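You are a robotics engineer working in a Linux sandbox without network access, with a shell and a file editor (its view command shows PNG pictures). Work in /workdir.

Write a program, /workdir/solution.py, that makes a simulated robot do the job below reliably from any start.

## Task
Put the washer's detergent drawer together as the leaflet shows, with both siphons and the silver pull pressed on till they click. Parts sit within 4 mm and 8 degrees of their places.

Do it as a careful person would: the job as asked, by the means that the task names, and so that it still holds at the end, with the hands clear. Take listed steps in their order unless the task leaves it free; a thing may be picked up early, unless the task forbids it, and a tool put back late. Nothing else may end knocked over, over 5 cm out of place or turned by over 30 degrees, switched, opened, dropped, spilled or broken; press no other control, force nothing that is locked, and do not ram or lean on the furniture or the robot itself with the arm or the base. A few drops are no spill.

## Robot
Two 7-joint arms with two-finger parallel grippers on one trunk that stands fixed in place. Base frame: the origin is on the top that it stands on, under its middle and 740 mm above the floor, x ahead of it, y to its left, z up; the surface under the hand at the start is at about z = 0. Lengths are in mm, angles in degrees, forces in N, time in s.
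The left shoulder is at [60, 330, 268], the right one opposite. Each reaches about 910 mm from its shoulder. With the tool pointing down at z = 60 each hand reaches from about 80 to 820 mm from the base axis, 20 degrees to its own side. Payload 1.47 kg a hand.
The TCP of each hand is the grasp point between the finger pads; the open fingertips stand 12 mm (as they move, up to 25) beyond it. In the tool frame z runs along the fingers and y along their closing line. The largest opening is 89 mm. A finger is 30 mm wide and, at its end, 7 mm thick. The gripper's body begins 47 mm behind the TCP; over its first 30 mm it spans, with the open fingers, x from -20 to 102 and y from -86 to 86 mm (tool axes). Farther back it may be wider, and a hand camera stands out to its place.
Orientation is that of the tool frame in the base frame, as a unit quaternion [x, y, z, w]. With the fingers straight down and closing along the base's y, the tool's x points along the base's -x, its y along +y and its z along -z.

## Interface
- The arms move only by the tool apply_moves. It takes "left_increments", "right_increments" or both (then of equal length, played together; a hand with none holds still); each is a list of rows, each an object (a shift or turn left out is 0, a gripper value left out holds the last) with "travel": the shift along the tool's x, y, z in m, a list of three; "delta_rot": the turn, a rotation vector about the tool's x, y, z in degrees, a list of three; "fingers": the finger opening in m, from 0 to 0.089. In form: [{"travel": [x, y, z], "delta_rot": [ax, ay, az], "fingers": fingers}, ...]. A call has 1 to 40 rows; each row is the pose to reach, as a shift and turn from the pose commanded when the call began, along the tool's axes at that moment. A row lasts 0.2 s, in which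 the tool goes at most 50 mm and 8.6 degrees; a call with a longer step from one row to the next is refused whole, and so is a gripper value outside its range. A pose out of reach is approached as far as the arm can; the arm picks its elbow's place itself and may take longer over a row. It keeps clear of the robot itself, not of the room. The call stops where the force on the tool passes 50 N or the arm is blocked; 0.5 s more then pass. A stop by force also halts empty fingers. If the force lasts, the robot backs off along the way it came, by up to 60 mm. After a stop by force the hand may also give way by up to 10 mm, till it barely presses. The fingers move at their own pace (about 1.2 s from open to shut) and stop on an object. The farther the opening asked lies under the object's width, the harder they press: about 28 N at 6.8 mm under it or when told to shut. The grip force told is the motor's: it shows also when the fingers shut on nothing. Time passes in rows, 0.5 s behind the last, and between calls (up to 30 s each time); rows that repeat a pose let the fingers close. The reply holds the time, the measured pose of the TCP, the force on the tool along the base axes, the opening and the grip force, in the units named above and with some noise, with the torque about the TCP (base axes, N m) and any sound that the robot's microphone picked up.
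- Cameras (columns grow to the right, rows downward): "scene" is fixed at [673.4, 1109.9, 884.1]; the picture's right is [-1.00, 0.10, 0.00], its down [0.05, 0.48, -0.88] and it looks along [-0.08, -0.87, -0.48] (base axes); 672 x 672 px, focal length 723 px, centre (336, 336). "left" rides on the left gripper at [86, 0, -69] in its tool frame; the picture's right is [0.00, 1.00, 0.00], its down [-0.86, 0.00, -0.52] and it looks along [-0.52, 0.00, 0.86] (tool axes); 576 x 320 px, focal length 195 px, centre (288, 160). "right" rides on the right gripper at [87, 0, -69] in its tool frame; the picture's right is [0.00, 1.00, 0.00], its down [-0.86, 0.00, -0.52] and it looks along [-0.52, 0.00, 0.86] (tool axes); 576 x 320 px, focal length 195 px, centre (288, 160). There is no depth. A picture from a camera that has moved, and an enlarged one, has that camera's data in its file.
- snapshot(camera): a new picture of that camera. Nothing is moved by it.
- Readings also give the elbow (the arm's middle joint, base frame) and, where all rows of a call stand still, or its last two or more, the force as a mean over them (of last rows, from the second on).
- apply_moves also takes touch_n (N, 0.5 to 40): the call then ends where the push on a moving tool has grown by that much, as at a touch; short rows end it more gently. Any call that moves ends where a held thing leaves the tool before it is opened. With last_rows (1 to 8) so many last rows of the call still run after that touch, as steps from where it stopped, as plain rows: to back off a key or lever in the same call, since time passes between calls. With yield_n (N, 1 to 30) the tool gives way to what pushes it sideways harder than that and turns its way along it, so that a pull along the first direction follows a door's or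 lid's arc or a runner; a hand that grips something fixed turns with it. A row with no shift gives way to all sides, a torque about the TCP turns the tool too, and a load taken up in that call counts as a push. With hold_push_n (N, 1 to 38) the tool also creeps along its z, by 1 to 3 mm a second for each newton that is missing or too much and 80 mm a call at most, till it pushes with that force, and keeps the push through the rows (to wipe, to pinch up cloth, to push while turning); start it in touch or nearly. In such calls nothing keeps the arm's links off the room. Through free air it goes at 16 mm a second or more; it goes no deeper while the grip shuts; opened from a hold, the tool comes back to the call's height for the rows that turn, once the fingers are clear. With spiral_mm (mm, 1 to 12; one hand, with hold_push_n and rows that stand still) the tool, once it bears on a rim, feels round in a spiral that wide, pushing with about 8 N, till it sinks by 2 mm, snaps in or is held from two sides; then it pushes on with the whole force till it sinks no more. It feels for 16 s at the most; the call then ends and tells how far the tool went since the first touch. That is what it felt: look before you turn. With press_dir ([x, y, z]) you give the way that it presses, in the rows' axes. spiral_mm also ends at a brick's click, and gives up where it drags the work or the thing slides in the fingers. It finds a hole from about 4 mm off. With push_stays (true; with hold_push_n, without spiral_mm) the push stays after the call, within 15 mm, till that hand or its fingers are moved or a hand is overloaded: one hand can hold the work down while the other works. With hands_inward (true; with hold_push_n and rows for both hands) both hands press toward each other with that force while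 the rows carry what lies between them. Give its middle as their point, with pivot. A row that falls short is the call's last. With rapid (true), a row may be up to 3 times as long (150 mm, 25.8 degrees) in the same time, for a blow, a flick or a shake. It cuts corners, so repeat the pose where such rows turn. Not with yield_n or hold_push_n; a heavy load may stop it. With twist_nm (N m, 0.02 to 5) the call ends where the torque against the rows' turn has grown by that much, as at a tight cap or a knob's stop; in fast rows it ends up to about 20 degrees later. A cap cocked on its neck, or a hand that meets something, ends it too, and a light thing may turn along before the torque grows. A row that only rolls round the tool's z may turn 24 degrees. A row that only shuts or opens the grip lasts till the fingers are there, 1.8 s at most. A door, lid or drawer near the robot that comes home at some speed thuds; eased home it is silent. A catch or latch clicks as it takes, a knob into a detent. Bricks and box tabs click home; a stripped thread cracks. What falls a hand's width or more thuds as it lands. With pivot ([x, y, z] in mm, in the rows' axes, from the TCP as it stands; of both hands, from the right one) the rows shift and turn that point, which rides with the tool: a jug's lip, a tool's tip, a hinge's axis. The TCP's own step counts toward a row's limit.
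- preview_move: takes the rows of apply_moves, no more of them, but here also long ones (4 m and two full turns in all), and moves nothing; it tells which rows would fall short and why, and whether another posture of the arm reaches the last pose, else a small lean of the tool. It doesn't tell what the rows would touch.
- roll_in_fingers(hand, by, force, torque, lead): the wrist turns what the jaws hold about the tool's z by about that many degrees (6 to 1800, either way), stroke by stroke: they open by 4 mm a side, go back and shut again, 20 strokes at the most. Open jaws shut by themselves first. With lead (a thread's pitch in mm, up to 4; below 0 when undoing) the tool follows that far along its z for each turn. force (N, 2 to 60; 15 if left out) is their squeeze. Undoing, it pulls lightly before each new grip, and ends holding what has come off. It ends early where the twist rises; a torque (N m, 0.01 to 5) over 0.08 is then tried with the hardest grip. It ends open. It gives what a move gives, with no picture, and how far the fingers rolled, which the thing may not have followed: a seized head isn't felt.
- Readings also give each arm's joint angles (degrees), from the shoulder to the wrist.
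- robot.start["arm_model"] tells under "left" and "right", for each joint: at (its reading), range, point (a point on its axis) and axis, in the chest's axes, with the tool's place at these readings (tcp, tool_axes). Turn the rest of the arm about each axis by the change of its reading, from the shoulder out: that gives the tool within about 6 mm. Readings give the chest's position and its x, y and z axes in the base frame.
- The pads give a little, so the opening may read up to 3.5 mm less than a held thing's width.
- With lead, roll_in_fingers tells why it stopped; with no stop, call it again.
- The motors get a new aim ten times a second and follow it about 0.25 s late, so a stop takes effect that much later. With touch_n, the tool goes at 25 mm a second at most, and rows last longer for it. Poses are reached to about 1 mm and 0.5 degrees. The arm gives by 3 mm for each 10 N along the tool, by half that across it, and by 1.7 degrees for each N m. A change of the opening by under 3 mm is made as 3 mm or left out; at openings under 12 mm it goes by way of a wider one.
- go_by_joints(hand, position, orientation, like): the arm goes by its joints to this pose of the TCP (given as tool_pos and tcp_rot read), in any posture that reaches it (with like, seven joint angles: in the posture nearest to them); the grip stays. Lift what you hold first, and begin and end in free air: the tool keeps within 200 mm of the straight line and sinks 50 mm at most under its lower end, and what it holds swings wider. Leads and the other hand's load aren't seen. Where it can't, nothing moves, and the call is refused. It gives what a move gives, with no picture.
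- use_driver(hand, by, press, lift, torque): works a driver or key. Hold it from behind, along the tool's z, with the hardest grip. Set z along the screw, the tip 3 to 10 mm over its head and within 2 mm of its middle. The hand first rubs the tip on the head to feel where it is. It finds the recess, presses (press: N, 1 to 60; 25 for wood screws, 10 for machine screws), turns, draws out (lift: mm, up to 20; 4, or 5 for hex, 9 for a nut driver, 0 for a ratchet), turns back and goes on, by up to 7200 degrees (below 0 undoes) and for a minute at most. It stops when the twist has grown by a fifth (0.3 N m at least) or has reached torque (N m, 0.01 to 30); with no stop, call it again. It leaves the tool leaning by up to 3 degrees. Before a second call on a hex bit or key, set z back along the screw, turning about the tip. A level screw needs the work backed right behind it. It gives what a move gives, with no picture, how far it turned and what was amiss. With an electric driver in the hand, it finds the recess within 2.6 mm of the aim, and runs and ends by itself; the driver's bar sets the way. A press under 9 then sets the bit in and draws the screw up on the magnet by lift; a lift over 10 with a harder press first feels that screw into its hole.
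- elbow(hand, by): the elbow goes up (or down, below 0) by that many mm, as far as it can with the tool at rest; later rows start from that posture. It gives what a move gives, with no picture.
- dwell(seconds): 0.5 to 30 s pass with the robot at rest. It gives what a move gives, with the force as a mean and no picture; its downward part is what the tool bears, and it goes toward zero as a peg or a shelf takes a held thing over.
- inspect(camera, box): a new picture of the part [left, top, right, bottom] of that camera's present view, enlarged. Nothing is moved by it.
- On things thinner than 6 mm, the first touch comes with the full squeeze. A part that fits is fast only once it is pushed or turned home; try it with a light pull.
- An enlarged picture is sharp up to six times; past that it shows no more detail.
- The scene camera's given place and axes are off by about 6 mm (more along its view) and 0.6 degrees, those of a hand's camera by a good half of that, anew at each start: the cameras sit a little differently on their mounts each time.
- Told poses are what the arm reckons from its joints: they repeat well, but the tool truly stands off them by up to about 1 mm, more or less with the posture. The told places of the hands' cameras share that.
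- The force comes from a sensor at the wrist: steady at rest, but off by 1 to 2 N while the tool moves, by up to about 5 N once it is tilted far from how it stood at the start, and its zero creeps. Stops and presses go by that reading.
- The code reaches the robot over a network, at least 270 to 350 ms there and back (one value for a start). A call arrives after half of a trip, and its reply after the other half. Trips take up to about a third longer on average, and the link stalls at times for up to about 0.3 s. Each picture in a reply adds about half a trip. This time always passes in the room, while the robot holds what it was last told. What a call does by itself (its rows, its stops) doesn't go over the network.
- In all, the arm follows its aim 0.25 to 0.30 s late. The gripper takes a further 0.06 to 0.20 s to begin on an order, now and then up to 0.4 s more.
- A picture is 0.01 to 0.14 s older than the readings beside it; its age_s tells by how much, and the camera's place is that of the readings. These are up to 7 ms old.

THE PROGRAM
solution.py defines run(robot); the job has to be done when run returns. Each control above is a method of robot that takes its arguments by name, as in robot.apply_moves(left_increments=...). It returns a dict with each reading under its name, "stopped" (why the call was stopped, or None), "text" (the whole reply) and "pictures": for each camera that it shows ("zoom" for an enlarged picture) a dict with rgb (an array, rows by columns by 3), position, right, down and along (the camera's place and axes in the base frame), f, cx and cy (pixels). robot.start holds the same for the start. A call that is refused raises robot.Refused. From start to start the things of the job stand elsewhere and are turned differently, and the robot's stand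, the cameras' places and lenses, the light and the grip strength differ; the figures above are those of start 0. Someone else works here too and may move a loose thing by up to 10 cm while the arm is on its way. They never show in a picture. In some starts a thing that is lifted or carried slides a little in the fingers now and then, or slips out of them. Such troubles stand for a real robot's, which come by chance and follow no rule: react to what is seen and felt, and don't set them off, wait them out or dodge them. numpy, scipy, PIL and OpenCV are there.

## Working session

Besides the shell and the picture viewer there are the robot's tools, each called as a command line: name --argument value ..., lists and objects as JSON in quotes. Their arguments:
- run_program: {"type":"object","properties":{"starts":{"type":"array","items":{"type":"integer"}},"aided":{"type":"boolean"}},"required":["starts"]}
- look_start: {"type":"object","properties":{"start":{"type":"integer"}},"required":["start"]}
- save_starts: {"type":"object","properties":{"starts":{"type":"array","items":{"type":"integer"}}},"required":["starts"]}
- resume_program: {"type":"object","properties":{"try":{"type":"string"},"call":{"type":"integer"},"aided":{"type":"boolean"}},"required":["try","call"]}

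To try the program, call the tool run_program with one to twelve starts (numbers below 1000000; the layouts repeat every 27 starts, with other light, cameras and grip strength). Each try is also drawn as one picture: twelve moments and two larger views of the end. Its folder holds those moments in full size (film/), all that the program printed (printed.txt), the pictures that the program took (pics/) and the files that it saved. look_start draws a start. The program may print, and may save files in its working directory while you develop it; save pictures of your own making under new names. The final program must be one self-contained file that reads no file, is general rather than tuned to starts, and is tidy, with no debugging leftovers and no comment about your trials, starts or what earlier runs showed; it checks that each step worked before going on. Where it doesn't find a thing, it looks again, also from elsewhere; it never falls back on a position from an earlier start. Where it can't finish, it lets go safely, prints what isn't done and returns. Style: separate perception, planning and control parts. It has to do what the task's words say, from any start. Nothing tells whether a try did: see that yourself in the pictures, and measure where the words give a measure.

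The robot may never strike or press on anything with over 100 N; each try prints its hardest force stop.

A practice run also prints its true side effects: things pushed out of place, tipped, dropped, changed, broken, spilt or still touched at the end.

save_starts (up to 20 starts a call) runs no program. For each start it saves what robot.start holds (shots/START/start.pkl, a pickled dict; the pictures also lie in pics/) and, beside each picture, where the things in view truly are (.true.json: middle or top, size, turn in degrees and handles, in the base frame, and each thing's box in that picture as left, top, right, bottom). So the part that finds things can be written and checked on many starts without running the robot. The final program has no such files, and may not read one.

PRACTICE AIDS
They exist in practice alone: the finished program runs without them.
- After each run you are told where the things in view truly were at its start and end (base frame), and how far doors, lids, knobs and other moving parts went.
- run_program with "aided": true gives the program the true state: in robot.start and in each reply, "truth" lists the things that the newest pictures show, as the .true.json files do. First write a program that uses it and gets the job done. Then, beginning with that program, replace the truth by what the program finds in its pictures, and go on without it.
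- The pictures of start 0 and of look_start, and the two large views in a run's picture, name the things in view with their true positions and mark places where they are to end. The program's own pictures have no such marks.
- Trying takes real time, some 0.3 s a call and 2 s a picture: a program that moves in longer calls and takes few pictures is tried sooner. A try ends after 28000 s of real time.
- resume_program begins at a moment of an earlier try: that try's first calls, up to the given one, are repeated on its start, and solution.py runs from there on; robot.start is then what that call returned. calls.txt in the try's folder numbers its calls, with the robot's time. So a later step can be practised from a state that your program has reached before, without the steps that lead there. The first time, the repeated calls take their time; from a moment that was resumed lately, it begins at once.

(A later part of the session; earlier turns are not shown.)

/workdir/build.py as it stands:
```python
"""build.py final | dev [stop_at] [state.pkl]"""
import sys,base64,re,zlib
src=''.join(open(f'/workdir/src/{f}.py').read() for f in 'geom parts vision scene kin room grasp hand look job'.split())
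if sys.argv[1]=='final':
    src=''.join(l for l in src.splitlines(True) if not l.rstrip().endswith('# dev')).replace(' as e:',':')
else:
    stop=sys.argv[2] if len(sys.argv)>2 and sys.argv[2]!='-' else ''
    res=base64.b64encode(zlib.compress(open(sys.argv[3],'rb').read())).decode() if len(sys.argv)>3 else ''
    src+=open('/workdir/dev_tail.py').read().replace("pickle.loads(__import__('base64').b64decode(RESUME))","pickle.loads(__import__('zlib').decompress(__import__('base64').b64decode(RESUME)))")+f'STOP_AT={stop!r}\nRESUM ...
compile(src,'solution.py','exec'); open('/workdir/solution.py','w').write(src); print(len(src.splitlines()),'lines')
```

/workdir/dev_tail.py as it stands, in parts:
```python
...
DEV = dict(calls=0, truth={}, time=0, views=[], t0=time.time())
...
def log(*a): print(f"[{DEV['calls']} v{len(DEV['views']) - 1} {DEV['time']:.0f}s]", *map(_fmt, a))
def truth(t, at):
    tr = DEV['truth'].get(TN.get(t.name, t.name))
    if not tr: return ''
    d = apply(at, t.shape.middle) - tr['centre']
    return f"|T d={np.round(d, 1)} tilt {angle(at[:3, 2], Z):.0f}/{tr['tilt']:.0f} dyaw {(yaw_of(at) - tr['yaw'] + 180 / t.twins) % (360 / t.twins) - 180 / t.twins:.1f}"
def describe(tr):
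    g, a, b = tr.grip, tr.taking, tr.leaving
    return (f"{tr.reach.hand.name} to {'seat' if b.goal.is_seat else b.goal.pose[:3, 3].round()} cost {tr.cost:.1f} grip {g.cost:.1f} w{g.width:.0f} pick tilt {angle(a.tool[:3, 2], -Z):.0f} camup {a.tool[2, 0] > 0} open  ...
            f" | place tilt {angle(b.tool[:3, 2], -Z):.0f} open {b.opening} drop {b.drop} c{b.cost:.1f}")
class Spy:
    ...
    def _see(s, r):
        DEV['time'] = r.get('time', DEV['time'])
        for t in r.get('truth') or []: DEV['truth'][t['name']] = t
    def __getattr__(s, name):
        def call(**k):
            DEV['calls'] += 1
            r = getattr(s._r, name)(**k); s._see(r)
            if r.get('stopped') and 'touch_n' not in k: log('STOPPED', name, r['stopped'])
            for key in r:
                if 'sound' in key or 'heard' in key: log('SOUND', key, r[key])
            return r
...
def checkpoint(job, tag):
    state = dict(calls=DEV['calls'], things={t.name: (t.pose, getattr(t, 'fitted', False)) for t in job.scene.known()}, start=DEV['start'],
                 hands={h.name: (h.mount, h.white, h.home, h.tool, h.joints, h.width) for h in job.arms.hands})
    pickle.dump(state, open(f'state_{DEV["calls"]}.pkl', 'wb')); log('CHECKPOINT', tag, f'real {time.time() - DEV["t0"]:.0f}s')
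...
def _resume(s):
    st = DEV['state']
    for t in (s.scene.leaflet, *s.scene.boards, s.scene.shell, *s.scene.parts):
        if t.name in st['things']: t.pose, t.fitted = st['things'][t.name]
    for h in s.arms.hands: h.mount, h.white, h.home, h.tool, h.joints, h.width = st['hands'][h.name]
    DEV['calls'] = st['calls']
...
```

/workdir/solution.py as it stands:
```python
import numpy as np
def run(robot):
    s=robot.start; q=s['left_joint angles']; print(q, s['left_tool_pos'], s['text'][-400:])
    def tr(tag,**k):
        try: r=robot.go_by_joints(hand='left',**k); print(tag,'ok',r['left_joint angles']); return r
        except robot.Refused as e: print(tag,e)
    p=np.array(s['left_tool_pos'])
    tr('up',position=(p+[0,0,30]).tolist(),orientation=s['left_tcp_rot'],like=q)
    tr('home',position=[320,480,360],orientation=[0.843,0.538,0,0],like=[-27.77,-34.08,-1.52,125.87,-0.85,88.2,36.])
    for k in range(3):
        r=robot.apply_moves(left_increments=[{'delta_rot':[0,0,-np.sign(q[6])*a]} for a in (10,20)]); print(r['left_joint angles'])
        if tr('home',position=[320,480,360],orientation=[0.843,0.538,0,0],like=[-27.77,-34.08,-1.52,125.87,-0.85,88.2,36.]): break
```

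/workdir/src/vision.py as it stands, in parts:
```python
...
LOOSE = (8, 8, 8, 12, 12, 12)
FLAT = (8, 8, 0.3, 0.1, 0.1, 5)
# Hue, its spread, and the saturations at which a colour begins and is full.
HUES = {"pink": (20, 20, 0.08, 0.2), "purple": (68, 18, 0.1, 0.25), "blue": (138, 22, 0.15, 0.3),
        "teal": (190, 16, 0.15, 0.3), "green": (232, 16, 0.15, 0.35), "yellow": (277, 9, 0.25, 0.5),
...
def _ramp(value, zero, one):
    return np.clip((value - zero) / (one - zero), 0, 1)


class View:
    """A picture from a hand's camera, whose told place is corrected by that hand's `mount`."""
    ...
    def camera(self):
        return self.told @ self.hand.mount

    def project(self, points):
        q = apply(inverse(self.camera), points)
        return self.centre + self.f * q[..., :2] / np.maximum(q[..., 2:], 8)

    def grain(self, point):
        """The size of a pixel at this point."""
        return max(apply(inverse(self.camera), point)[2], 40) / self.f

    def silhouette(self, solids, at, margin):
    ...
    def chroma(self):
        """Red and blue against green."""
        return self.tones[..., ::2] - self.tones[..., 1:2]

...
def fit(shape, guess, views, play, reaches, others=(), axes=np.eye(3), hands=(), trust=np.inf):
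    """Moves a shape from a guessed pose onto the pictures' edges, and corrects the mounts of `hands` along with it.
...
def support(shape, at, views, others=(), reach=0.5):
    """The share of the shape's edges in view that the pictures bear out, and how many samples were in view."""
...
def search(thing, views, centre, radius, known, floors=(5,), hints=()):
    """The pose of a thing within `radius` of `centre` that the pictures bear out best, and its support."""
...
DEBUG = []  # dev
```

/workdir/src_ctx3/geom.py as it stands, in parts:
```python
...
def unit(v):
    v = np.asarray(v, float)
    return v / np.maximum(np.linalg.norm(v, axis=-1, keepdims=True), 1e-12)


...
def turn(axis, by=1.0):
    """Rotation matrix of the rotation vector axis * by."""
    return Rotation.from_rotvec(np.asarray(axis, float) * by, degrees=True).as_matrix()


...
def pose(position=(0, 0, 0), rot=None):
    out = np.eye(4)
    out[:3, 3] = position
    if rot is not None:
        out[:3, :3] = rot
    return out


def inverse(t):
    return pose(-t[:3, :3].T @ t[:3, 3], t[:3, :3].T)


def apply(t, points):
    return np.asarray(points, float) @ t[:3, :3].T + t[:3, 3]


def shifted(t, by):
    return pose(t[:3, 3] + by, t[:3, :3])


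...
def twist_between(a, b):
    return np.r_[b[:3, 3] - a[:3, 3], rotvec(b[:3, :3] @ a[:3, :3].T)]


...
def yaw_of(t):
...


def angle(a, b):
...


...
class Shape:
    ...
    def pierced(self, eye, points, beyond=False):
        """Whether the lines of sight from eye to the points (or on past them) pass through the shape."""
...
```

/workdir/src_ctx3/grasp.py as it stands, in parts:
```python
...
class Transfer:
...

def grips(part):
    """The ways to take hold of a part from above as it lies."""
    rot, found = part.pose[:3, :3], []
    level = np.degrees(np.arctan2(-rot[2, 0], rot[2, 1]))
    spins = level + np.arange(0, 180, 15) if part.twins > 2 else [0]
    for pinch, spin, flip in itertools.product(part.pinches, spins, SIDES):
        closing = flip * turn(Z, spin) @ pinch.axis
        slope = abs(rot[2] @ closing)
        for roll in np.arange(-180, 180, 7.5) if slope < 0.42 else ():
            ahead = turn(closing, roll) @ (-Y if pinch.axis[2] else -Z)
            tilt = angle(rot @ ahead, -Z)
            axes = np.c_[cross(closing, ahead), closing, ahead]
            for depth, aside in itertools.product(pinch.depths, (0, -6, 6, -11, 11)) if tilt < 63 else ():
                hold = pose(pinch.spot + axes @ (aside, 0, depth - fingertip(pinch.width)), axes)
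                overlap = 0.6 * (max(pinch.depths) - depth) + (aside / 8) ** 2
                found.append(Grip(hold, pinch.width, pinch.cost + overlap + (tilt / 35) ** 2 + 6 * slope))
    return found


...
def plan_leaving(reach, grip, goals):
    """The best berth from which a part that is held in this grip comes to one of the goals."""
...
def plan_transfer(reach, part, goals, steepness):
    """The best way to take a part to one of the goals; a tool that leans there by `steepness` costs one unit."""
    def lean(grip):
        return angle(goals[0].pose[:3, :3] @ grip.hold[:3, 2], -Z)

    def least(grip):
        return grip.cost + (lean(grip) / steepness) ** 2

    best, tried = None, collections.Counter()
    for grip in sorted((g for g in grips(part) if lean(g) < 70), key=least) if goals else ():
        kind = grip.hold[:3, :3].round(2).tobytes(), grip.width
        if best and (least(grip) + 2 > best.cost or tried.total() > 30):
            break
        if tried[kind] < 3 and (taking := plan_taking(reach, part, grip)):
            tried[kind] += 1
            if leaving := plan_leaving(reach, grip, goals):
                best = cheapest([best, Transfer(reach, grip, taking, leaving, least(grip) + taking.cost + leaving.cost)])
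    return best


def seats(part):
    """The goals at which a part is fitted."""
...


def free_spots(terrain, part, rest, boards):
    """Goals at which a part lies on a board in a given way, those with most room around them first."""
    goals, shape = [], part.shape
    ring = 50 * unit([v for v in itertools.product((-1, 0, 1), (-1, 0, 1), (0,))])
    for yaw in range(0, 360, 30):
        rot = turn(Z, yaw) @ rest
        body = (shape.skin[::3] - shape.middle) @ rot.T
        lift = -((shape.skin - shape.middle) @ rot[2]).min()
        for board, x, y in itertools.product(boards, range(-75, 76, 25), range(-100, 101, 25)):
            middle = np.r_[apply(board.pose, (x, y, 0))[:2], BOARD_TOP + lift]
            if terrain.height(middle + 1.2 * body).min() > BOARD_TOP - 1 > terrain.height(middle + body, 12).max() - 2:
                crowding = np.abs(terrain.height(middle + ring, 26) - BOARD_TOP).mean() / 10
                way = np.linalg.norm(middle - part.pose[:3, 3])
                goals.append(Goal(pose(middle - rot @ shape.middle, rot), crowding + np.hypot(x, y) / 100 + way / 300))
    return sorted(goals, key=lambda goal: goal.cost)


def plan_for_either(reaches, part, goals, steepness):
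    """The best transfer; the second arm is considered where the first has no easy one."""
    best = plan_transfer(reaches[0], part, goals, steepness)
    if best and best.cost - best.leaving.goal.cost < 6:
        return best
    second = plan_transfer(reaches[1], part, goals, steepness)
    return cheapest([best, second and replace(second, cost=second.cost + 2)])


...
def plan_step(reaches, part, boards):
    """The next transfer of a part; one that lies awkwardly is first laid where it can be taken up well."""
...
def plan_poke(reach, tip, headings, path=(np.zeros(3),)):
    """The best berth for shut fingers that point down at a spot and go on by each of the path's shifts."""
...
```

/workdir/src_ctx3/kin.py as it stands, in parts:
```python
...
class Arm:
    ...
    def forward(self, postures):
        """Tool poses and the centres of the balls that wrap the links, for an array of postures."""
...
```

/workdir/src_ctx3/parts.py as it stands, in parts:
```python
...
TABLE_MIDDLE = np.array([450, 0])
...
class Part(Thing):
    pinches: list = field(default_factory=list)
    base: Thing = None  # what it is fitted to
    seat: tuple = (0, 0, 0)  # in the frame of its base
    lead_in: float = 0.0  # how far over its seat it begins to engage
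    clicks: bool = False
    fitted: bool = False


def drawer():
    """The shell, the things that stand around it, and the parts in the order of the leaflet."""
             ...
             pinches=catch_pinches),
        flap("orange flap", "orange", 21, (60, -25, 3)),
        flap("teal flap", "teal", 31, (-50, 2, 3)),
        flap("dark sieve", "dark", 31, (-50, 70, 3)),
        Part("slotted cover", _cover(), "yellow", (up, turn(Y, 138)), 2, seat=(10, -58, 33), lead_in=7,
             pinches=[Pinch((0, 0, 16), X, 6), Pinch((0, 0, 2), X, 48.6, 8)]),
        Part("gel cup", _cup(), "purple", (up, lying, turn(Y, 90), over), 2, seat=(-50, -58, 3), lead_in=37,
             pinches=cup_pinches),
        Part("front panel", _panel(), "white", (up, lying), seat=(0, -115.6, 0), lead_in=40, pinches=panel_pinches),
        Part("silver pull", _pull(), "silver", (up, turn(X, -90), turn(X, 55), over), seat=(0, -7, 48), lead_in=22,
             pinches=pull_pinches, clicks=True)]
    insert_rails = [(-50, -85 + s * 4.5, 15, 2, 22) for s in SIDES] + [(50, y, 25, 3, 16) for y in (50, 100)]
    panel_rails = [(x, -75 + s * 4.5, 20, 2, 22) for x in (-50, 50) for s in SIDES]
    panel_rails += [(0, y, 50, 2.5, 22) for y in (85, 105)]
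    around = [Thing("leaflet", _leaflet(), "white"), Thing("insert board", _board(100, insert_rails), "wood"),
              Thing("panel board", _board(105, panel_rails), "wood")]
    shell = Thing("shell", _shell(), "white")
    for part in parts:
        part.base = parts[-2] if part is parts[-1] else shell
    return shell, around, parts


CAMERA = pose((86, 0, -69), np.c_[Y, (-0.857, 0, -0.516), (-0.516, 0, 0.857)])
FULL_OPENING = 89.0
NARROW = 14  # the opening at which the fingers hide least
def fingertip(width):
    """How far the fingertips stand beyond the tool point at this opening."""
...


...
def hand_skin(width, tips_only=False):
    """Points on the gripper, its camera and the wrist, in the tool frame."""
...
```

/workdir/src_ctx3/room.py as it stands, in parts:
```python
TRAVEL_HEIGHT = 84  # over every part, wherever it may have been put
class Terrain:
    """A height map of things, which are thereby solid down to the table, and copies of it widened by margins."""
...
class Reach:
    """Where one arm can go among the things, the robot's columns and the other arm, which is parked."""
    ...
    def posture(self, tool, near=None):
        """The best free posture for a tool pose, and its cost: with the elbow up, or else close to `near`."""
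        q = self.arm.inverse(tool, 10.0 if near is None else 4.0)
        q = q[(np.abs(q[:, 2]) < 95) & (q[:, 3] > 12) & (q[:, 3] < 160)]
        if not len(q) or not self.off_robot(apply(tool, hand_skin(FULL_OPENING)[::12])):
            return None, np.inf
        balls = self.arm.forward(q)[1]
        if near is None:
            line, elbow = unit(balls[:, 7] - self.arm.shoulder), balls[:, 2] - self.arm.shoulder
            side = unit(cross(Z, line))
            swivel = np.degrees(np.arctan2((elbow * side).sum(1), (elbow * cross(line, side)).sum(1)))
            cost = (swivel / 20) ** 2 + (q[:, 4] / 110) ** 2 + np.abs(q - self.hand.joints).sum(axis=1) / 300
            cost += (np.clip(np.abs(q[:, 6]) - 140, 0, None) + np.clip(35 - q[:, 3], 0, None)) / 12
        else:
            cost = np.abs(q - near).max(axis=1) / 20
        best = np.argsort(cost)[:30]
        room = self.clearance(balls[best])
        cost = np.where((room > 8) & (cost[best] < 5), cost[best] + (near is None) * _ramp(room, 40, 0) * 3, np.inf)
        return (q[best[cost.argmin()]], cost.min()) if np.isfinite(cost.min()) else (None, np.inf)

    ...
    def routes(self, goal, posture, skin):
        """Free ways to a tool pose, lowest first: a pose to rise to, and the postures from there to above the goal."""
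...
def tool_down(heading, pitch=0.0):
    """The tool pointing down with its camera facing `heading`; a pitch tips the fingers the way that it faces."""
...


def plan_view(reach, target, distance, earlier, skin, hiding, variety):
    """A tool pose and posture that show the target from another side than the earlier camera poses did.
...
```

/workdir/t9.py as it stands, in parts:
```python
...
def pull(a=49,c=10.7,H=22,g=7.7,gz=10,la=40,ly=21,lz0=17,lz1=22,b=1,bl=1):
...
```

```bash
cd /workdir; python - <<'E'
def sub(f,a,b,n=1):
    s=open(f).read(); assert s.count(a)>=1,(f,a); open(f,'w').write(s.replace(a,b) if n==0 else s.replace(a,b,n))
p='src/parts.py'
sub(p,'''    clicks: bool = False
    fitted: bool = False
''','''    stand_off: tuple = (0, 0, 0)  # where it passes beside its seat on the way down to there
    crown: tuple = None  # where to press it, if not on the middle of its top
    clicks: bool = False
    held: bool = False
    clicked: bool = False
    fitted: bool = False
''')
sub(p,'''seat=(0, -115.6, 0), lead_in=40, pinches=panel_pinches),''','''seat=(0, -114.9, 0), lead_in=20, stand_off=(0, -3.5, 0),
             crown=(0, -7, 58), pinches=panel_pinches),''')
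r='src/room.py'
sub(r,'''            cost += (np.clip(np.abs(q[:, 6]) - 140, 0, None) + np.clip(35 - q[:, 3], 0, None)) / 12
''','''            cost += np.clip([np.abs(q[:, 6]) - 140, 35 - q[:, 3], 30 - q[:, 5]], 0, None).sum(axis=0) / 12
''')
g='src/grasp.py'
sub(g,'''    def least(grip):
        return grip.cost + (lean(grip) / steepness) ** 2
''','''    def least(grip):
        grazing = _ramp(unit(goals[0].pose[:3, :3] @ apply(grip.hold, CAMERA[:3, 3]))[2], 0.65, 0.3)
        return grip.cost + (lean(grip) / steepness) ** 2 + 2 * grazing
''')
sub(g,'''def free_spots(''','''def misfit(part):
    """How far a part is from its seat: aside, above, and in its turn."""
    local = inverse(part.base.pose) @ part.pose
    x, y, z = apply(local, part.shape.middle) - part.shape.middle - part.seat
    spins = [0, 180][:part.twins] if part.twins < 3 else [yaw_of(local)]
    return np.hypot(x, y), z, min(gap(local, pose(rot=turn(Z, spin)))[1] for spin in spins)


def seated(part):
    aside, above, by = misfit(part)
    return aside < 2.5 and abs(above) < 2.8 and by < 5


def engaged(part):
    aside, above, by = misfit(part)
    return aside < 4 and -4 < above < max(part.lead_in - 2, 6) and by < 10


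def free_spots(''')
E
cat > src/scene.py <<'E'


class Scene:
    """What is known of where the things are."""

    def __init__(self):
        self.shell, (self.leaflet, *self.boards), self.parts = drawer()

    def known(self, *but):
        """The things that have been found and aren't in a hand."""
        things = self.leaflet, *self.boards, self.shell, *(part for part in self.parts if not part.held)
        return [thing for thing in things if thing.pose is not None and thing not in but]

    def put(self, thing, at):
        """Notes a thing's pose; what is fitted to it goes along."""
        for part in self.parts:
            if part.fitted and part.base is thing:
                self.put(part, at @ inverse(thing.pose) @ part.pose)
        thing.pose = at


def refit(shape, guess, view, play, others, axes=np.eye(3)):
    """A well-known pose as one more picture corrects it, and its support."""
    at = fit(shape, guess, [view], play, (2, 2, 1.4, 1, 0.7, 0.5, 0.4), others, axes, trust=30)
    return at, support(shape, at, [view], others, 0.4)[0]


def fit_held(part, view, hold, others):
    """How the part sits in the fingers, where it can have slid and swung; with its support."""
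    tool = view.tool
    pads, guess = tool @ pose((0, 0, fingertip(10) - 6)), tool @ inverse(hold)
    best = refit(part.shape, guess, view, (1, 0.3, 1, 0.5, 1.5, 0.5), others, tool[:3, :3])
    bar = best[1] + 0.12
    for x, z, swing in itertools.product((0, -4, 4, -9, 9), (0, -4, 4, 9), (0, -8, 8)) if best[1] < 0.62 else ():
        slid = pads @ pose((x, 0, z), turn(Y, swing)) @ inverse(pads) @ guess
        at, share = refit(part.shape, slid, view, (3, 0.3, 3, 0.5, 5, 0.5), others, tool[:3, :3])
        if (score := share - np.linalg.norm([x, z, swing / 2]) / 200) > bar:
            best, bar = (at, share), score
    return inverse(best[0]) @ tool, best[1]
E
cat > src/hand.py <<'E'


# ======================================================================================================================
# Control
# ======================================================================================================================
class Setback(Exception):
    """A step didn't work out."""


class Hand:
    """One arm with its gripper and camera."""

    def __init__(self, robot, name):
        self.robot, self.name = robot, name
        self.arm = Arm(robot.start["arm_model"][name], np.array(robot.start["chest position"]))
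        self.mount, self.white = np.eye(4), np.float32([0.02, -0.07])
        self.part = self.grip = None
        self.snaps = 0
        self._note(robot.start)
        self.home = self.joints
        self.lens = View(robot.start["pictures"][name], self)

    def _note(self, reply):
        self.tool = pose(reply[f"{self.name}_tool_pos"], Rotation.from_quat(reply[f"{self.name}_tcp_rot"]).as_matrix())
        self.joints = np.array(reply[f"{self.name}_joint angles"])
        self.width = reply[f"{self.name}_width"]
        self.force = np.array(reply[f"{self.name}_wrist_force"])
        self.snaps += any(sound in str(reply.get("heard")) for sound in ("snap", "click"))
        if self.part:
            self.part.pose = self.tool @ inverse(self.grip.hold)
        return reply

    def bear(self, part, grip):
        """Notes what the fingers hold, and how."""
        self.part, self.grip = part, grip
        part.held, part.pose = True, self.tool @ inverse(grip.hold)

    def forget_load(self):
        if self.part:
            self.part.held, self.part, self.grip = False, None, None

    def pinches(self, width):
        """Whether the shut fingers stand as far apart as something of this width keeps them."""
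        return max(width - 4.5, 1.2) < self.width < width + 1.5

    def skin(self, opening=None):
        """Points on the hand and its load, in the tool frame; of empty fingers also at another opening."""
        if self.part:
            return np.vstack([hand_skin(round(self.width)), apply(inverse(self.grip.hold), self.part.shape.skin)])
        return np.vstack([hand_skin(round(width)) for width in {self.width, opening or self.width}])

    def picture(self, target=None, radius=None):
        """A picture of all that the camera sees, or one enlarged to a radius around a target."""
        lens = self.lens
        if target is not None:
            target = apply(lens.tool @ inverse(self.tool), target)
            half = np.clip(radius / lens.grain(target) / lens.size[1], 1 / 12, 1 / 2) * lens.size
            middle = np.clip(lens.project(target), half, lens.size - half)
        if target is None or half[1] > 0.45 * lens.size[1]:
            reply = self.robot.snapshot(camera=self.name)
        else:
            reply = self.robot.inspect(camera=self.name, box=np.r_[middle - half, middle + half].round().astype(int).tolist())
        return View(next(iter(reply["pictures"].values())), self)

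    def run(self, twists, opening=None, **options):
        """Plays rows, each a shift and turn from the present pose, along the base's axes."""
        rows = []
        for twist in twists:
            travel, spin = np.reshape(twist, (2, 3)) @ self.tool[:3, :3]
            rows.append({"travel": (travel / 1000).tolist(), "delta_rot": spin.tolist()})
            if opening is not None:
                rows[-1]["fingers"] = float(np.clip(opening, 0, FULL_OPENING)) / 1000
        return self._note(self.robot.apply_moves(**{f"{self.name}_increments": rows}, **options))

    def slide(self, goal, step=20.0, **options):
        """Goes to a pose in a straight line, by rows of about this length; tells why it was stopped, if it was."""
        twist = twist_between(self.tool, goal)
        count = int(np.clip(np.ceil(max(np.linalg.norm(twist[:3]) / step, np.linalg.norm(twist[3:]) / 5)), 1, 40))
        return self.run([twist * (k + 1) / count for k in range(count)], **options)["stopped"]

    def rise(self, by, step=15.0, **options):
        return self.slide(shifted(self.tool, by * Z), step, **options)

    def settle(self, goal, spots, tolerance):
        """Comes down on a pose till the spots that ride with the tool are right; tiny moves alone would stick."""
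        for _ in range(6):
            miss = apply(goal, spots) - apply(self.tool, spots)
            if np.abs(miss * (1, 1, 0.3)).max() < tolerance:
                break
            twist = twist_between(self.tool, goal)
            if np.linalg.norm(twist[:3]) > 25 or np.linalg.norm(twist[3:]) > 6:
                reason = self.slide(shifted(goal, 8 * Z), 5, touch_n=6)
            else:
                reason = self.run([twist + np.r_[0, 0, height, 0, 0, 0] for height in (8, 8, 5, 2, 0)])["stopped"]
            if reason:
                raise Setback(f"the approach was {reason}")
        log("settled", _, np.abs(miss).max(axis=0))  # dev

    def set_fingers(self, opening):
        self.run([np.zeros(6)] * 2, opening)

    def swing(self, posture, splits=3):
        """Goes to a posture by the joints; a swing that is refused is made in halves."""
        tool = self.arm.forward(posture)[0]
        try:
            reply = self.robot.go_by_joints(hand=self.name, position=tool[:3, 3].tolist(), like=posture.tolist(),
                                            orientation=Rotation.from_matrix(tool[:3, :3]).as_quat().tolist())
        except self.robot.Refused as refusal:
            log("refused", refusal, self.joints, posture)  # dev
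            if not splits:
                raise Setback("the arm finds no way there") from refusal
            self.swing((self.joints + posture) / 2, splits - 1)
            self.swing(posture, splits - 1)
            return
        if self._note(reply)["stopped"]:
            raise Setback(f"the swing was {reply['stopped']}")
        if np.abs(self.joints - posture).max() > 15: log("off posture", self.joints, posture)  # dev


class Arms:
    """Moves the hands through free air, one at a time."""

    def __init__(self, robot, scene):
        self.scene = scene
        self.hands = Hand(robot, "left"), Hand(robot, "right")

    def other(self, hand):
        return self.hands[hand is self.hands[0]]

    def loaded(self):
        return next((hand for hand in self.hands if hand.part), None)

    def nearest(self, point):
        return min(self.hands, key=lambda hand: np.linalg.norm(hand.arm.shoulder - point))

    def reach(self, hand, *but):
        return Reach(hand, self.other(hand), Terrain(self.scene.known(*but)))

    def reaches(self, hand, *but):
        first = self.reach(hand, *but)
        return first, Reach(self.other(hand), hand, first.terrain)

    def clear_the_way(self):
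        """Lifts both hands over everything and takes them to their sides, from where they overlook the table."""
        for hand in self.hands:
            hand.rise(max(0, 350 - hand.tool[2, 3]), 40, opening=NARROW)
        for hand, side in zip(self.hands, (1, -1)):
            hand.home = self.reach(hand).posture(pose((320, side * 480, 360), tool_down(-side * 115)))[0]
            hand.swing(hand.home)

    def park(self, hand):
        if np.abs(hand.joints - hand.home).max() > 15:
            self._travel(self.reach(hand), hand.arm.forward(hand.home)[0], hand.home, hand.skin())

    def go_over(self, reach, tool, posture, opening=None):
        """Takes a hand over the things to a pose, or to above it; empty fingers take on the opening there."""
        hand = reach.hand
        self.park(self.other(hand))
        self._travel(reach, tool, posture, hand.skin(opening))
        if opening is not None and not hand.part and abs(opening - hand.width) > 2:
            hand.set_fingers(opening)
        if hand.tool[2, 3] > tool[2, 3] + 110:
            hand.slide(shifted(tool, 90 * Z), 30)

    def go(self, reach, tool, posture, opening=None):
        self.go_over(reach, tool, posture, opening)
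        if reach.hand.tool[2, 3] > tool[2, 3] + 3 and reach.hand.slide(tool, 5, touch_n=6):
            raise Setback("something is in the way")

    @staticmethod
    def _travel(reach, tool, posture, skin):
        hand = reach.hand
        for _ in range(4):
            route = next(reach.routes(tool, posture, skin), None)
            if route and route[0][2, 3] < hand.tool[2, 3] + 3:
                for stop in route[1]:
                    hand.swing(stop)
                return
            if reason := hand.slide(shifted(route[0], Z) if route else shifted(hand.tool, 40 * Z), 20):
                raise Setback(f"the lift was {reason}")
        raise Setback("the arm finds no way there")
E
cat > src/look.py <<'E'


class Lookout:
    """Takes the cameras where they show the things, and keeps the scene up to date."""

    def __init__(self, arms, scene):
        self.arms, self.scene = arms, scene

    def overview(self, aside=0):
        """Pictures of the whole table from high above."""
        views = []
        for hand, side in zip(self.arms.hands, (1, -1)):
            reach = self.arms.reach(hand)
            for x, y, z, pitch in ((430, 150, 480, -12), (620, 130, 450, -15), (630, 380, 440, -30)):
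                tool = pose((x - aside, side * (y + aside), z), tool_down(180, pitch) @ CAMERA[:3, :3]) @ inverse(CAMERA)
                if self._go_to_any(reach, [(tool, reach.posture(tool)[0])]):
                    views.append(hand.picture())
        return views

    def _go_to_any(self, reach, stations):
        """Takes the hand to the first of the stations that it gets to."""
        for tool, posture in itertools.islice(stations, 3):
            if posture is not None and next(reach.routes(tool, posture, reach.hand.skin(NARROW)), None):
                self.arms.go(reach, tool, posture, NARROW)
                return True
        return False

    def circle(self, hand, thing, distance, count, variety=-0.1):
        """Takes a hand round a thing, and yields at each place from which its camera shows it."""
        reach, others, earlier = self.arms.reach(hand), self.scene.known(thing), []
        top = apply(thing.pose, thing.shape.skin)
        top = top[top[:, 2] >= np.median(top[:, 2])][::max(1, len(top) // 60)]

        def hiding(eye):
            hidden = [t.shape.pierced(apply(inverse(t.pose), eye), apply(inverse(t.pose), top + 2 * Z)) for t in others]
            return np.any(hidden, axis=0).mean() > 0.35

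        for _ in range(count):
            if self._go_to_any(reach, plan_view(reach, thing.middle, distance, earlier, hand.skin(NARROW), hiding, variety)):
                earlier.append(hand.tool @ CAMERA)
                yield

    def around(self, thing, distance, count=3):
        """Wide pictures of a thing from several sides."""
        hand = self.arms.nearest(thing.middle)
        return [hand.picture() for _ in self.circle(hand, thing, distance, count)]

    def find(self, thing, views, centre=TABLE_MIDDLE, radius=550):
        """Searches pictures for a thing and notes it if they bear it out well enough."""
        floors = (4, 40) if isinstance(thing, Part) and radius < 200 else (4,) if isinstance(thing, Part) else (0,)
        hints = [] if thing.pose is None else [thing.pose]
        at, share = search(thing, views, centre, radius, self.scene.known(thing), floors, hints) if views else (None, 0)
        log("find", thing.name, radius, share, [round(r[0], 2) for r in DEBUG[:4]], truth(thing, at))  # dev
        if share > 0.3:
            self.scene.put(thing, at)
        return share

    def calibrate(self, hand):
        """Learns from the shell how the hand's camera sits and what white looks like in it."""
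        shell = self.scene.shell
        for distance in (260, 290, 240):
            wide, close = [], []
            for _ in self.circle(hand, shell, distance, 4, 0.3):
                wide.append(hand.picture())
                if np.linalg.norm(wide[-1].camera[:3, 3] - shell.middle) > 300:
                    close.append(hand.picture(shell.middle, shell.shape.radius))
            at = fit(shell.shape, shell.pose, wide + close, (10, 10, 0.3, 0.1, 0.1, 3),
                     (6, 6, 4, 4, 2.5, 2.5, 1.5, 1, 0.7, 0.5, 0.4), hands=[hand])
            shares = [support(shell.shape, at, [view])[0] for view in wide]
            log("calibrate", hand.name, shares, twist_between(np.eye(4), hand.mount), truth(shell, at))  # dev
            if len(wide) > 2 and min(shares) > 0.45:
                self.scene.put(shell, at)
                whites = [view.chroma()[view.silhouette(shell.shape.solids, at, 0) & view.clear] for view in wide]
                hand.white = np.median(np.vstack(whites), axis=0)
                return wide
            hand.mount = np.eye(4)
            self.find(shell, self.around(shell, 330, 2), shell.middle, 200)
        raise Setback(f"the {hand.name} camera doesn't show the shell well")

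    def survey(self):
        """Finds everything on the table."""
        scene, overview = self.scene, self.overview()
        for thing in (*scene.boards, scene.shell, scene.leaflet):
            if self.find(thing, overview) < 0.35:
                overview += self.overview(70)
                if self.find(thing, overview) < 0.3:
                    raise Setback(f"the {thing.name} isn't to be seen")
        views = []
        for hand in reversed(self.arms.hands):
            views += self.calibrate(hand)
            for board in scene.boards:
                if hand is self.arms.nearest(board.middle):
                    views += self.around(board, 270)
        self._tell_boards_apart(views)
        self.find(scene.leaflet, overview, scene.leaflet.middle, 30)
        self.recheck(views, (*scene.boards, scene.leaflet))
        doubtful = [part for part in scene.parts
                    if self.find(part, views, part.board.middle, 240) < 0.5 and self.find(part, views) < 0.55]
        for part in doubtful:
            self.locate(part)

    def _tell_boards_apart(self, views):
        boards, others = self.scene.boards, self.scene.known(*self.scene.boards)
        places = [board.middle for board in boards]
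        ways = [[search(board, views, place, 40, others, (0,)) for board, place in zip(boards, order)]
                for order in (places, places[::-1])]
        log("boards", [[share for _, share in way] for way in ways])  # dev
        for board, (at, _) in zip(boards, max(ways, key=lambda way: sum(share for _, share in way))):
            board.pose = at

    def locate(self, thing):
        """Looks closely at a thing; where it isn't, looks around that place and then all over."""
        loose, wide = isinstance(thing, Part), []
        for attempt in range(4):
            if attempt == 1 and wide:
                self.find(thing, wide + self.around(thing, 280, 2), thing.middle, 170)
            elif attempt or thing.pose is None:
                views = [view for place in (*self.scene.boards, self.scene.shell) for view in self.around(place, 220 + 40 * attempt)]
                self.find(thing, views + (self.overview() if attempt > 2 else []))
            if thing.pose is not None:
                hand, before, close = self.arms.nearest(thing.middle), thing.pose, []
                for _ in self.circle(hand, thing, max(190, 2.2 * thing.shape.radius), 3):
                    close.append(hand.picture(thing.middle, thing.shape.radius + 22))
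                wide = [hand.picture()]
                if self.find(thing, close, thing.middle, 25 if loose else 130) > (0.6 if loose else 0.42):
                    return wide + [self.arms.other(hand).picture()]
                self.scene.put(thing, before)
        raise Setback(f"the {thing.name} isn't to be seen")

    def recheck(self, views, things):
        """Follows those of the things that the pictures no longer show in their places."""
        for thing in things:
            share, count = support(thing.shape, thing.pose, views, self.scene.known(thing), 1.5)
            log("recheck" if count <= 40 or share >= 0.33 else "MOVED", thing.name, share, count, truth(thing, thing.pose))  # dev
            if count > 40 and share < 0.33:
                self.locate(thing)

    def glance(self, hand, thing, target, radius, play):
        """A thing's pose as one picture from where the hand is corrects it, or None if it isn't there."""
        at, share = refit(thing.shape, thing.pose, hand.picture(target, radius), play, self.scene.known(thing))
        log("glance", thing.name, share, twist_between(thing.pose, at), truth(thing, at))  # dev
        return at if share > 0.42 else None

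    def held(self, hand):
        """Where the tool is in the frame of the part that it holds."""
        part, grip = hand.part, hand.grip
        hold, share = fit_held(part, hand.picture(part.middle, part.shape.radius + 4), grip.hold, self.scene.known())
        log("held", share, hand.width, twist_between(inverse(grip.hold) @ pose(part.shape.middle), inverse(hold) @ pose(part.shape.middle)), truth(part, hand.tool @ inverse(hold)))  # dev
        if not hand.pinches(grip.width):
            raise Setback("it is no longer in the fingers")
        distance, by = gap(hold, grip.hold)
        if share > 0.3 and (distance > 2 or by > 4):
            hand.bear(part, replace(grip, hold=hold))
        return hold if share > 0.3 else grip.hold
E
cat > src/job.py <<'E'


class Job:
    """Fits the parts one after the other."""

    def __init__(self, robot):
        self.scene = Scene()
        self.arms = Arms(robot, self.scene)
        self.lookout = Lookout(self.arms, self.scene)

    def prepare(self):
        self.arms.clear_the_way()
        self.lookout.survey()

    def fit_part(self, part):
        """Looks how things stand with a part and does what that calls for, till it is fitted."""
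        for attempt in range(14):
            try:
                if self.arms.loaded():
                    self.deliver_anew(self.arms.loaded(), give_up=attempt % 4 == 3)
                else:
                    self.step(part)
            except Setback as setback:
                print(f"The {part.name}: {setback}.")
                self.back_off()
            if part.fitted:
                return
        raise Setback(f"the {part.name} won't go in")

    def step(self, part):
        scene, lookout = self.scene, self.lookout
        views = lookout.locate(part)
        lookout.recheck(views, [thing for thing in scene.known(part) if not getattr(thing, "fitted", False)])
        hand = views[0].hand
        if np.linalg.norm(part.middle - apply(part.base.pose, part.seat)) < 120 and misfit(part)[2] < 25:
            lookout.locate(scene.shell)
        if seated(part) and part.clicked == part.clicks:
            part.fitted = True
        elif engaged(part):
            self.press(part, hand)
        elif transfer := plan_step(self.arms.reaches(hand, part), part, scene.boards):
            log("plan", describe(transfer))  # dev
            self.take(part, transfer)
            self.deliver(transfer.reach, transfer.leaving)
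        else:
            self.topple(part, hand)

    def back_off(self):
        """Lifts the hands out from among the things; fingers that hold nothing are opened a little first."""
        for hand in self.arms.hands:
            if hand.part and not hand.pinches(hand.grip.width):
                hand.forget_load()
            lowest = apply(hand.tool, hand.skin())[:, 2].min()
            if lowest < TRAVEL_HEIGHT:
                hand.rise(TRAVEL_HEIGHT + 5 - lowest, 8)

    def take(self, part, transfer):
        """Closes the fingers on a part and lifts it."""
        reach, grip, berth = transfer.reach, transfer.grip, transfer.taking
        hand, closing, tip = reach.hand, berth.tool[:3, 1], [fingertip(grip.width) * Z]
        rise = apply(part.pose, part.shape.skin)[:, 2].max() + 10 - apply(berth.tool, hand_skin(berth.opening, True))[:, 2].min()
        above = rise * unit(Z - closing[2] * closing)
        self.arms.go(reach, shifted(berth.tool, above), berth.posture, berth.opening)
        at = self.lookout.glance(hand, part, part.middle, part.shape.radius + 8, (1.2, 1.2, 0.7, 0.7, 0.7, 1))
        if at is None:
            raise Setback("it is no longer there")
        part.pose, goal = at, at @ grip.hold
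        hand.settle(shifted(goal, above), tip, 0.8)
        hand.slide(goal, 3, touch_n=5)
        log("down", twist_between(hand.tool, goal))  # dev
        if gap(hand.tool, goal)[0] > 2.5:
            raise Setback("the fingers met something")
        slack = apply(inverse(goal), hand.tool[:3, 3]) * (1, 0, 1)
        hand.set_fingers(0)
        log("shut", hand.width, hand.force)  # dev
        if not hand.pinches(grip.width):
            hand.set_fingers(berth.opening)
            raise Setback("the fingers missed it")
        hand.bear(part, replace(grip, hold=grip.hold @ pose(slack)))
        part.clicked = False
        if reason := hand.rise(45, 8):
            raise Setback(f"the lift was {reason}")
        self.lookout.held(hand)

    def deliver(self, reach, berth):
        hand, part = reach.hand, reach.hand.part
        if not berth.goal.is_seat:
            self.set_down(reach, berth)
            return
        snaps = hand.snaps
        self.insert(reach, berth)
        part.clicked = part.clicks and hand.snaps > snaps
        if part.clicks:
            self.press(part, hand)
        else:
            self.check(part, hand)

    def deliver_anew(self, hand, give_up):
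        """Looks again for the seat of what the hand holds; where it can't be brought there, it is set down."""
        part = hand.part
        self.lookout.locate(self.scene.shell)
        self.lookout.held(hand)
        reach = self.arms.reach(hand)
        berth = None if give_up or misfit(replace(part, pose=part.base.pose @ pose(part.seat))) is None else plan_leaving(reach, hand.grip, seats(part))
        berth = berth or plan_setting_down(reach, part, hand.grip, self.scene.boards)
        if not berth:
            raise Setback("there is no place for it")
        self.deliver(reach, berth)

    def let_go(self, hand, opening):
        hand.forget_load()
        hand.set_fingers(opening)
        hand.rise(45, 8)

    def set_down(self, reach, berth):
        hand, part, goal = reach.hand, reach.hand.part, berth.goal.pose
        self.arms.go_over(reach, goal @ hand.grip.hold, berth.posture)
        hold = self.lookout.held(hand)
        hand.settle(shifted(goal, 5 * Z) @ hold, apply(inverse(hold), [part.shape.middle]), 1.5)
        hand.slide(shifted(goal, -3 * Z) @ hold, 0.6, touch_n=2.5)
        log("set down", twist_between(hand.tool @ inverse(hold), goal), hand.force)  # dev
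        self.let_go(hand, berth.opening)
        part.pose = goal

    def insert(self, reach, berth):
        """Lines a held part up over its seat by sight, lowers it in by touch and lets it go."""
        hand, part, base = reach.hand, reach.hand.part, reach.hand.part.base
        in_base = pose(part.seat, base.pose[:3, :3].T @ berth.goal.pose[:3, :3])
        foot = [(x, y, 0) for x, y in itertools.product(*zip(part.shape.low[:2], part.shape.high[:2]))]
        self.arms.go_over(reach, berth.goal.pose @ hand.grip.hold, berth.posture)
        for look in range(4):
            hold = self.lookout.held(hand)
            at = self.lookout.glance(hand, base, apply(base.pose, part.seat) + 30 * Z, 100, BASE_PLAY)
            if at is None:
                raise Setback(f"the {base.name} has moved")
            seat = at @ in_base
            aim = at @ shifted(in_base, (part.lead_in + 3) * Z + np.multiply(part.stand_off, look == 0)) @ hold
            miss = np.abs(apply(aim @ inverse(hold), foot) - apply(hand.tool @ inverse(hold), foot))[:, :2].max()
            hand.settle(aim, apply(inverse(hold), foot), 0.3 if look else 0.8)
            if look and miss < 1.5:
                break
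        self.scene.put(base, at)

        def height():
            return (hand.tool @ inverse(hold))[2, 3] - seat[2, 3]

        stopped = hand.rise(-9, 0.8, touch_n=3)
        log("lead", height(), bool(stopped), hand.force, twist_between(hand.tool @ inverse(hold), seat))  # dev
        if not stopped:
            stopped = hand.rise(berth.drop - 1 - height(), 1.2, touch_n=4)
            log("in", height(), bool(stopped), hand.force, twist_between(hand.tool @ inverse(hold), seat))  # dev
        if height() > max(berth.drop + 3.5, part.lead_in - 7) and hand.pinches(hand.grip.width):
            reply = hand.run([np.zeros(6)] * 2, hold_push_n=8, spiral_mm=3, press_dir=(-Z @ hand.tool[:3, :3]).tolist())
            log("SPIRAL", height(), reply["stopped"], twist_between(hand.tool @ inverse(hold), seat))  # dev
        if height() > max(berth.drop + 3.5, part.lead_in - 7):
            raise Setback("it doesn't find its way in")
        self.let_go(hand, berth.opening)
        part.pose = shifted(seat, max(height() - 45 - berth.drop, 0) * Z)

    def press(self, part, hand):
        """Presses a part home with the shut fingertips, harder and harder till it clicks."""
        crown = part.crown or (0, 0, part.shape.high[2])
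        seat = part.base.pose @ pose(part.seat, part.base.pose[:3, :3].T @ part.pose[:3, :3])
        way = apply(seat, crown) - apply(part.pose, crown)
        for reach in self.arms.reaches(hand, part):
            if berth := plan_poke(reach, apply(part.pose, crown), yaw_of(seat) + np.arange(0, 360, 45), (0 * Z, way[2] * Z)):
                break
        else:
            raise Setback("the fingers can't get at its top")
        hand, tip = reach.hand, [fingertip(0) * Z]
        self.arms.go(reach, shifted(berth.tool, 25 * Z), berth.posture, 0)
        at = self.lookout.glance(hand, part, part.middle, part.shape.radius + 10, (1, 1, 3, 1, 1, 1))
        if at is None:
            raise Setback("it isn't in its seat")
        berth.tool[:3, 3] += apply(at, crown) - apply(part.pose, crown)
        hand.settle(shifted(berth.tool, 10 * Z), tip, 0.8)
        snaps, rest = hand.snaps, hand.force
        hand.slide(shifted(berth.tool, (way[2] - 4) * Z), 1.2, touch_n=4)
        log("touch", hand.tool[2, 3] - berth.tool[2, 3] - way[2], hand.force)  # dev
        limit = 42 if part.clicks and not part.clicked else 15
        for _ in range(12):
            missing = limit - (hand.force - rest)[2]
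            if missing < 3 or hand.snaps > snaps or hand.rise(-min(2.5, missing / 5), 1.0):
                break
            log("press", hand.tool[2, 3] - berth.tool[2, 3] - way[2], hand.force)  # dev
        part.clicked = part.clicks and (part.clicked or hand.snaps > snaps or missing < 3)
        hand.run([np.r_[0, 0, height, 0, 0, 0] for height in (4, 8, 14, 25, 40, 55)])
        part.pose = seat
        self.check(part, hand)

    def check(self, part, hand):
        """Notes the part as fitted if the pictures from where the hand is show it in its seat."""
        shell, local = self.scene.shell, inverse(self.scene.shell.pose) @ part.pose
        at = self.lookout.glance(hand, shell, part.middle, 110, (2, 2, 0.3, 0.1, 0.1, 1))
        if at is not None:
            self.scene.put(shell, at)
            part.pose = at @ local
            at = self.lookout.glance(hand, part, part.middle, part.shape.radius + 10, (0.7, 0.7, 4, 1.5, 1.5, 1))
        if at is not None:
            part.pose = at
            part.fitted = seated(part) and part.clicked == part.clicks
        log("CHECK", part.name, part.fitted, list(misfit(part)))  # dev

    def topple(self, part, hand):
        """Pushes over a part that leans so that it can't be taken hold of."""
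        raise Setback("it can't be taken hold of")


def run(robot):
    job = Job(robot)
    try:
        job.prepare()
        for part in job.scene.parts:
            job.fit_part(part)
    except Setback as setback:
        print(f"Stopped: {setback}.")
    for hand in job.arms.hands:
        job.arms.park(hand)
E
python - <<'E'
def sub(f,a,b,n=1):
    s=open(f).read(); assert s.count(a)>=1,(f,a); open(f,'w').write(s.replace(a,b) if n==0 else s.replace(a,b,n))
sub('src/job.py',"None if give_up or misfit(replace(part, pose=part.base.pose @ pose(part.seat))) is None else plan_leaving(reach, hand.grip, seats(part))",
 "not give_up and lean(hand.grip, part.base.pose) < 70 and plan_leaving(reach, hand.grip, seats(part))")
sub('src/vision.py','FLAT = (8, 8, 0.3, 0.1, 0.1, 5)\n','FLAT = (8, 8, 0.3, 0.1, 0.1, 5)\nBASE_PLAY = (1.2, 1.2, 0.4, 0.1, 0.1, 0.5)\n')
g='src/grasp.py'
sub(g,'''    def lean(grip):
        return angle(goals[0].pose[:3, :3] @ grip.hold[:3, 2], -Z)

''','')
sub(g,'(lean(grip) / steepness)','(lean(grip, goals[0].pose) / steepness)')
sub(g,'if lean(g) < 70','if lean(g, goals[0].pose) < 70')
sub(g,'''def grips(part):''','''def lean(grip, at):
    """How far the tool leans when it holds a part that is in this pose."""
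    return angle(at[:3, :3] @ grip.hold[:3, 2], -Z)


def grips(part):''')
sub(g,'''def plan_for_either(''','''def plan_setting_down(reach, part, grip, boards):
    """A berth from which a held part comes to lie on a board, in the way that leans the tool least."""
    rests = [rest @ turn(Z, 360 * k / part.twins) for rest in part.rests for k in range(part.twins)]
    for rest in sorted((r for r in rests if lean(grip, pose(rot=r)) < 70), key=lambda r: lean(grip, pose(rot=r)))[:3]:
        if berth := plan_leaving(reach, grip, free_spots(reach.terrain, part, rest, boards)):
            return berth
    return None


def plan_for_either(''')
p='src/parts.py'
sub(p,'''    base: Thing = None  # what it is fitted to
''','''    board: Thing = None  # on or near which it is laid out
    base: Thing = None  # what it is fitted to
''')
sub(p,'''        part.base = parts[-2] if part is parts[-1] else shell
''','''        part.board = around[2 if part.colour in ("teal", "dark", "white", "silver") else 1]
        part.base = parts[-2] if part is parts[-1] else shell
''')
d='dev_tail.py'
sub(d,"things={t.name: (t.pose, getattr(t, 'fitted', False))","things={t.name: (t.pose, getattr(t, 'fitted', False))")
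sub(d,"t.pose, t.fitted = st['things'][t.name]","t.pose, t.fitted = st['things'][t.name]; t.clicked = t.fitted and t.clicks")
sub(d,'''            DEV['calls'] += 1
            r = getattr(s._r, name)(**k); s._see(r)
            if r.get('stopped') and 'touch_n' not in k: log''','''            r = getattr(s._r, name)(**k); s._see(r); DEV['calls'] += 1
            if r.get('stopped') and ('touch_n' not in k or 'changed by as much' not in r['stopped']) and 'spiral_mm' not in k: log''')
sub(d,"if 'sound' in key or 'heard' in key: log","if ('sound' in key or 'heard' in key) and r[key]: log")
sub(d,"    if not tr: return ''","    if not tr or at is None: return ''")
E
python build.py dev; cat runs/014_start1/calls.txt | head -12; cat runs/014_start1/calls.txt | sed -n '100,108p;186,200p'
```

```text
1928 lines
1 1.4 s apply_moves
2 3.0 s apply_moves
3 7.6 s go_by_joints
4 12.2 s go_by_joints
5 14.7 s go_by_joints
6 15.0 s snapshot
7 18.0 s go_by_joints
8 18.4 s snapshot
9 21.0 s go_by_joints
10 21.3 s snapshot
11 23.6 s go_by_joints
12 26.1 s go_by_joints
100 226.3 s go_by_joints
101 226.6 s snapshot
102 227.1 s inspect
103 234.2 s go_by_joints
104 234.6 s snapshot
105 235.1 s inspect
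106 240.9 s go_by_joints
107 243.4 s go_by_joints
108 243.8 s snapshot
186 373.5 s apply_moves
187 375.5 s apply_moves
188 375.9 s inspect
189 378.4 s apply_moves
190 380.3 s apply_moves
191 382.1 s apply_moves
192 383.9 s apply_moves
```

```bash
cd /workdir; cat >> src/grasp.py <<'E'


def plan_toppling(reach, pull):
    """A berth and a level push from there that tip the pull, which leans on its lip, over its front leg."""
    ahead, leg = unit(pull.pose[:3, 1] * (1, 1, 0)), apply(pull.pose, (0, -10.8, 0))
    push = 30 * ahead
    return plan_poke(reach, leg + 26 * Z - 28 * ahead, yaw_of(pull.pose) + np.array([0, 180]), (0 * push, push / 2, push)), push
E
python - <<'E'
def sub(f,a,b,n=1):
    s=open(f).read(); assert s.count(a)>=1,(f,a); open(f,'w').write(s.replace(a,b) if n==0 else s.replace(a,b,n))
sub('src/job.py','''        """Pushes over a part that leans so that it can't be taken hold of."""
        raise Setback("it can't be taken hold of")
''','''        """Pushes the pull upright where it leans so that it can't be taken hold of."""
        for reach in self.arms.reaches(hand, part) if part is self.scene.parts[-1] and 0.5 < part.pose[2, 1] < 0.95 else ():
            berth, push = plan_toppling(reach, part)
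            if berth:
                self.arms.go(reach, berth.tool, berth.posture, 0)
                reach.hand.slide(shifted(berth.tool, push), 2, touch_n=6)
                reach.hand.rise(50)
                return
        raise Setback("it can't be taken hold of")
''')
E
python build.py dev
```

```text
1942 lines
```

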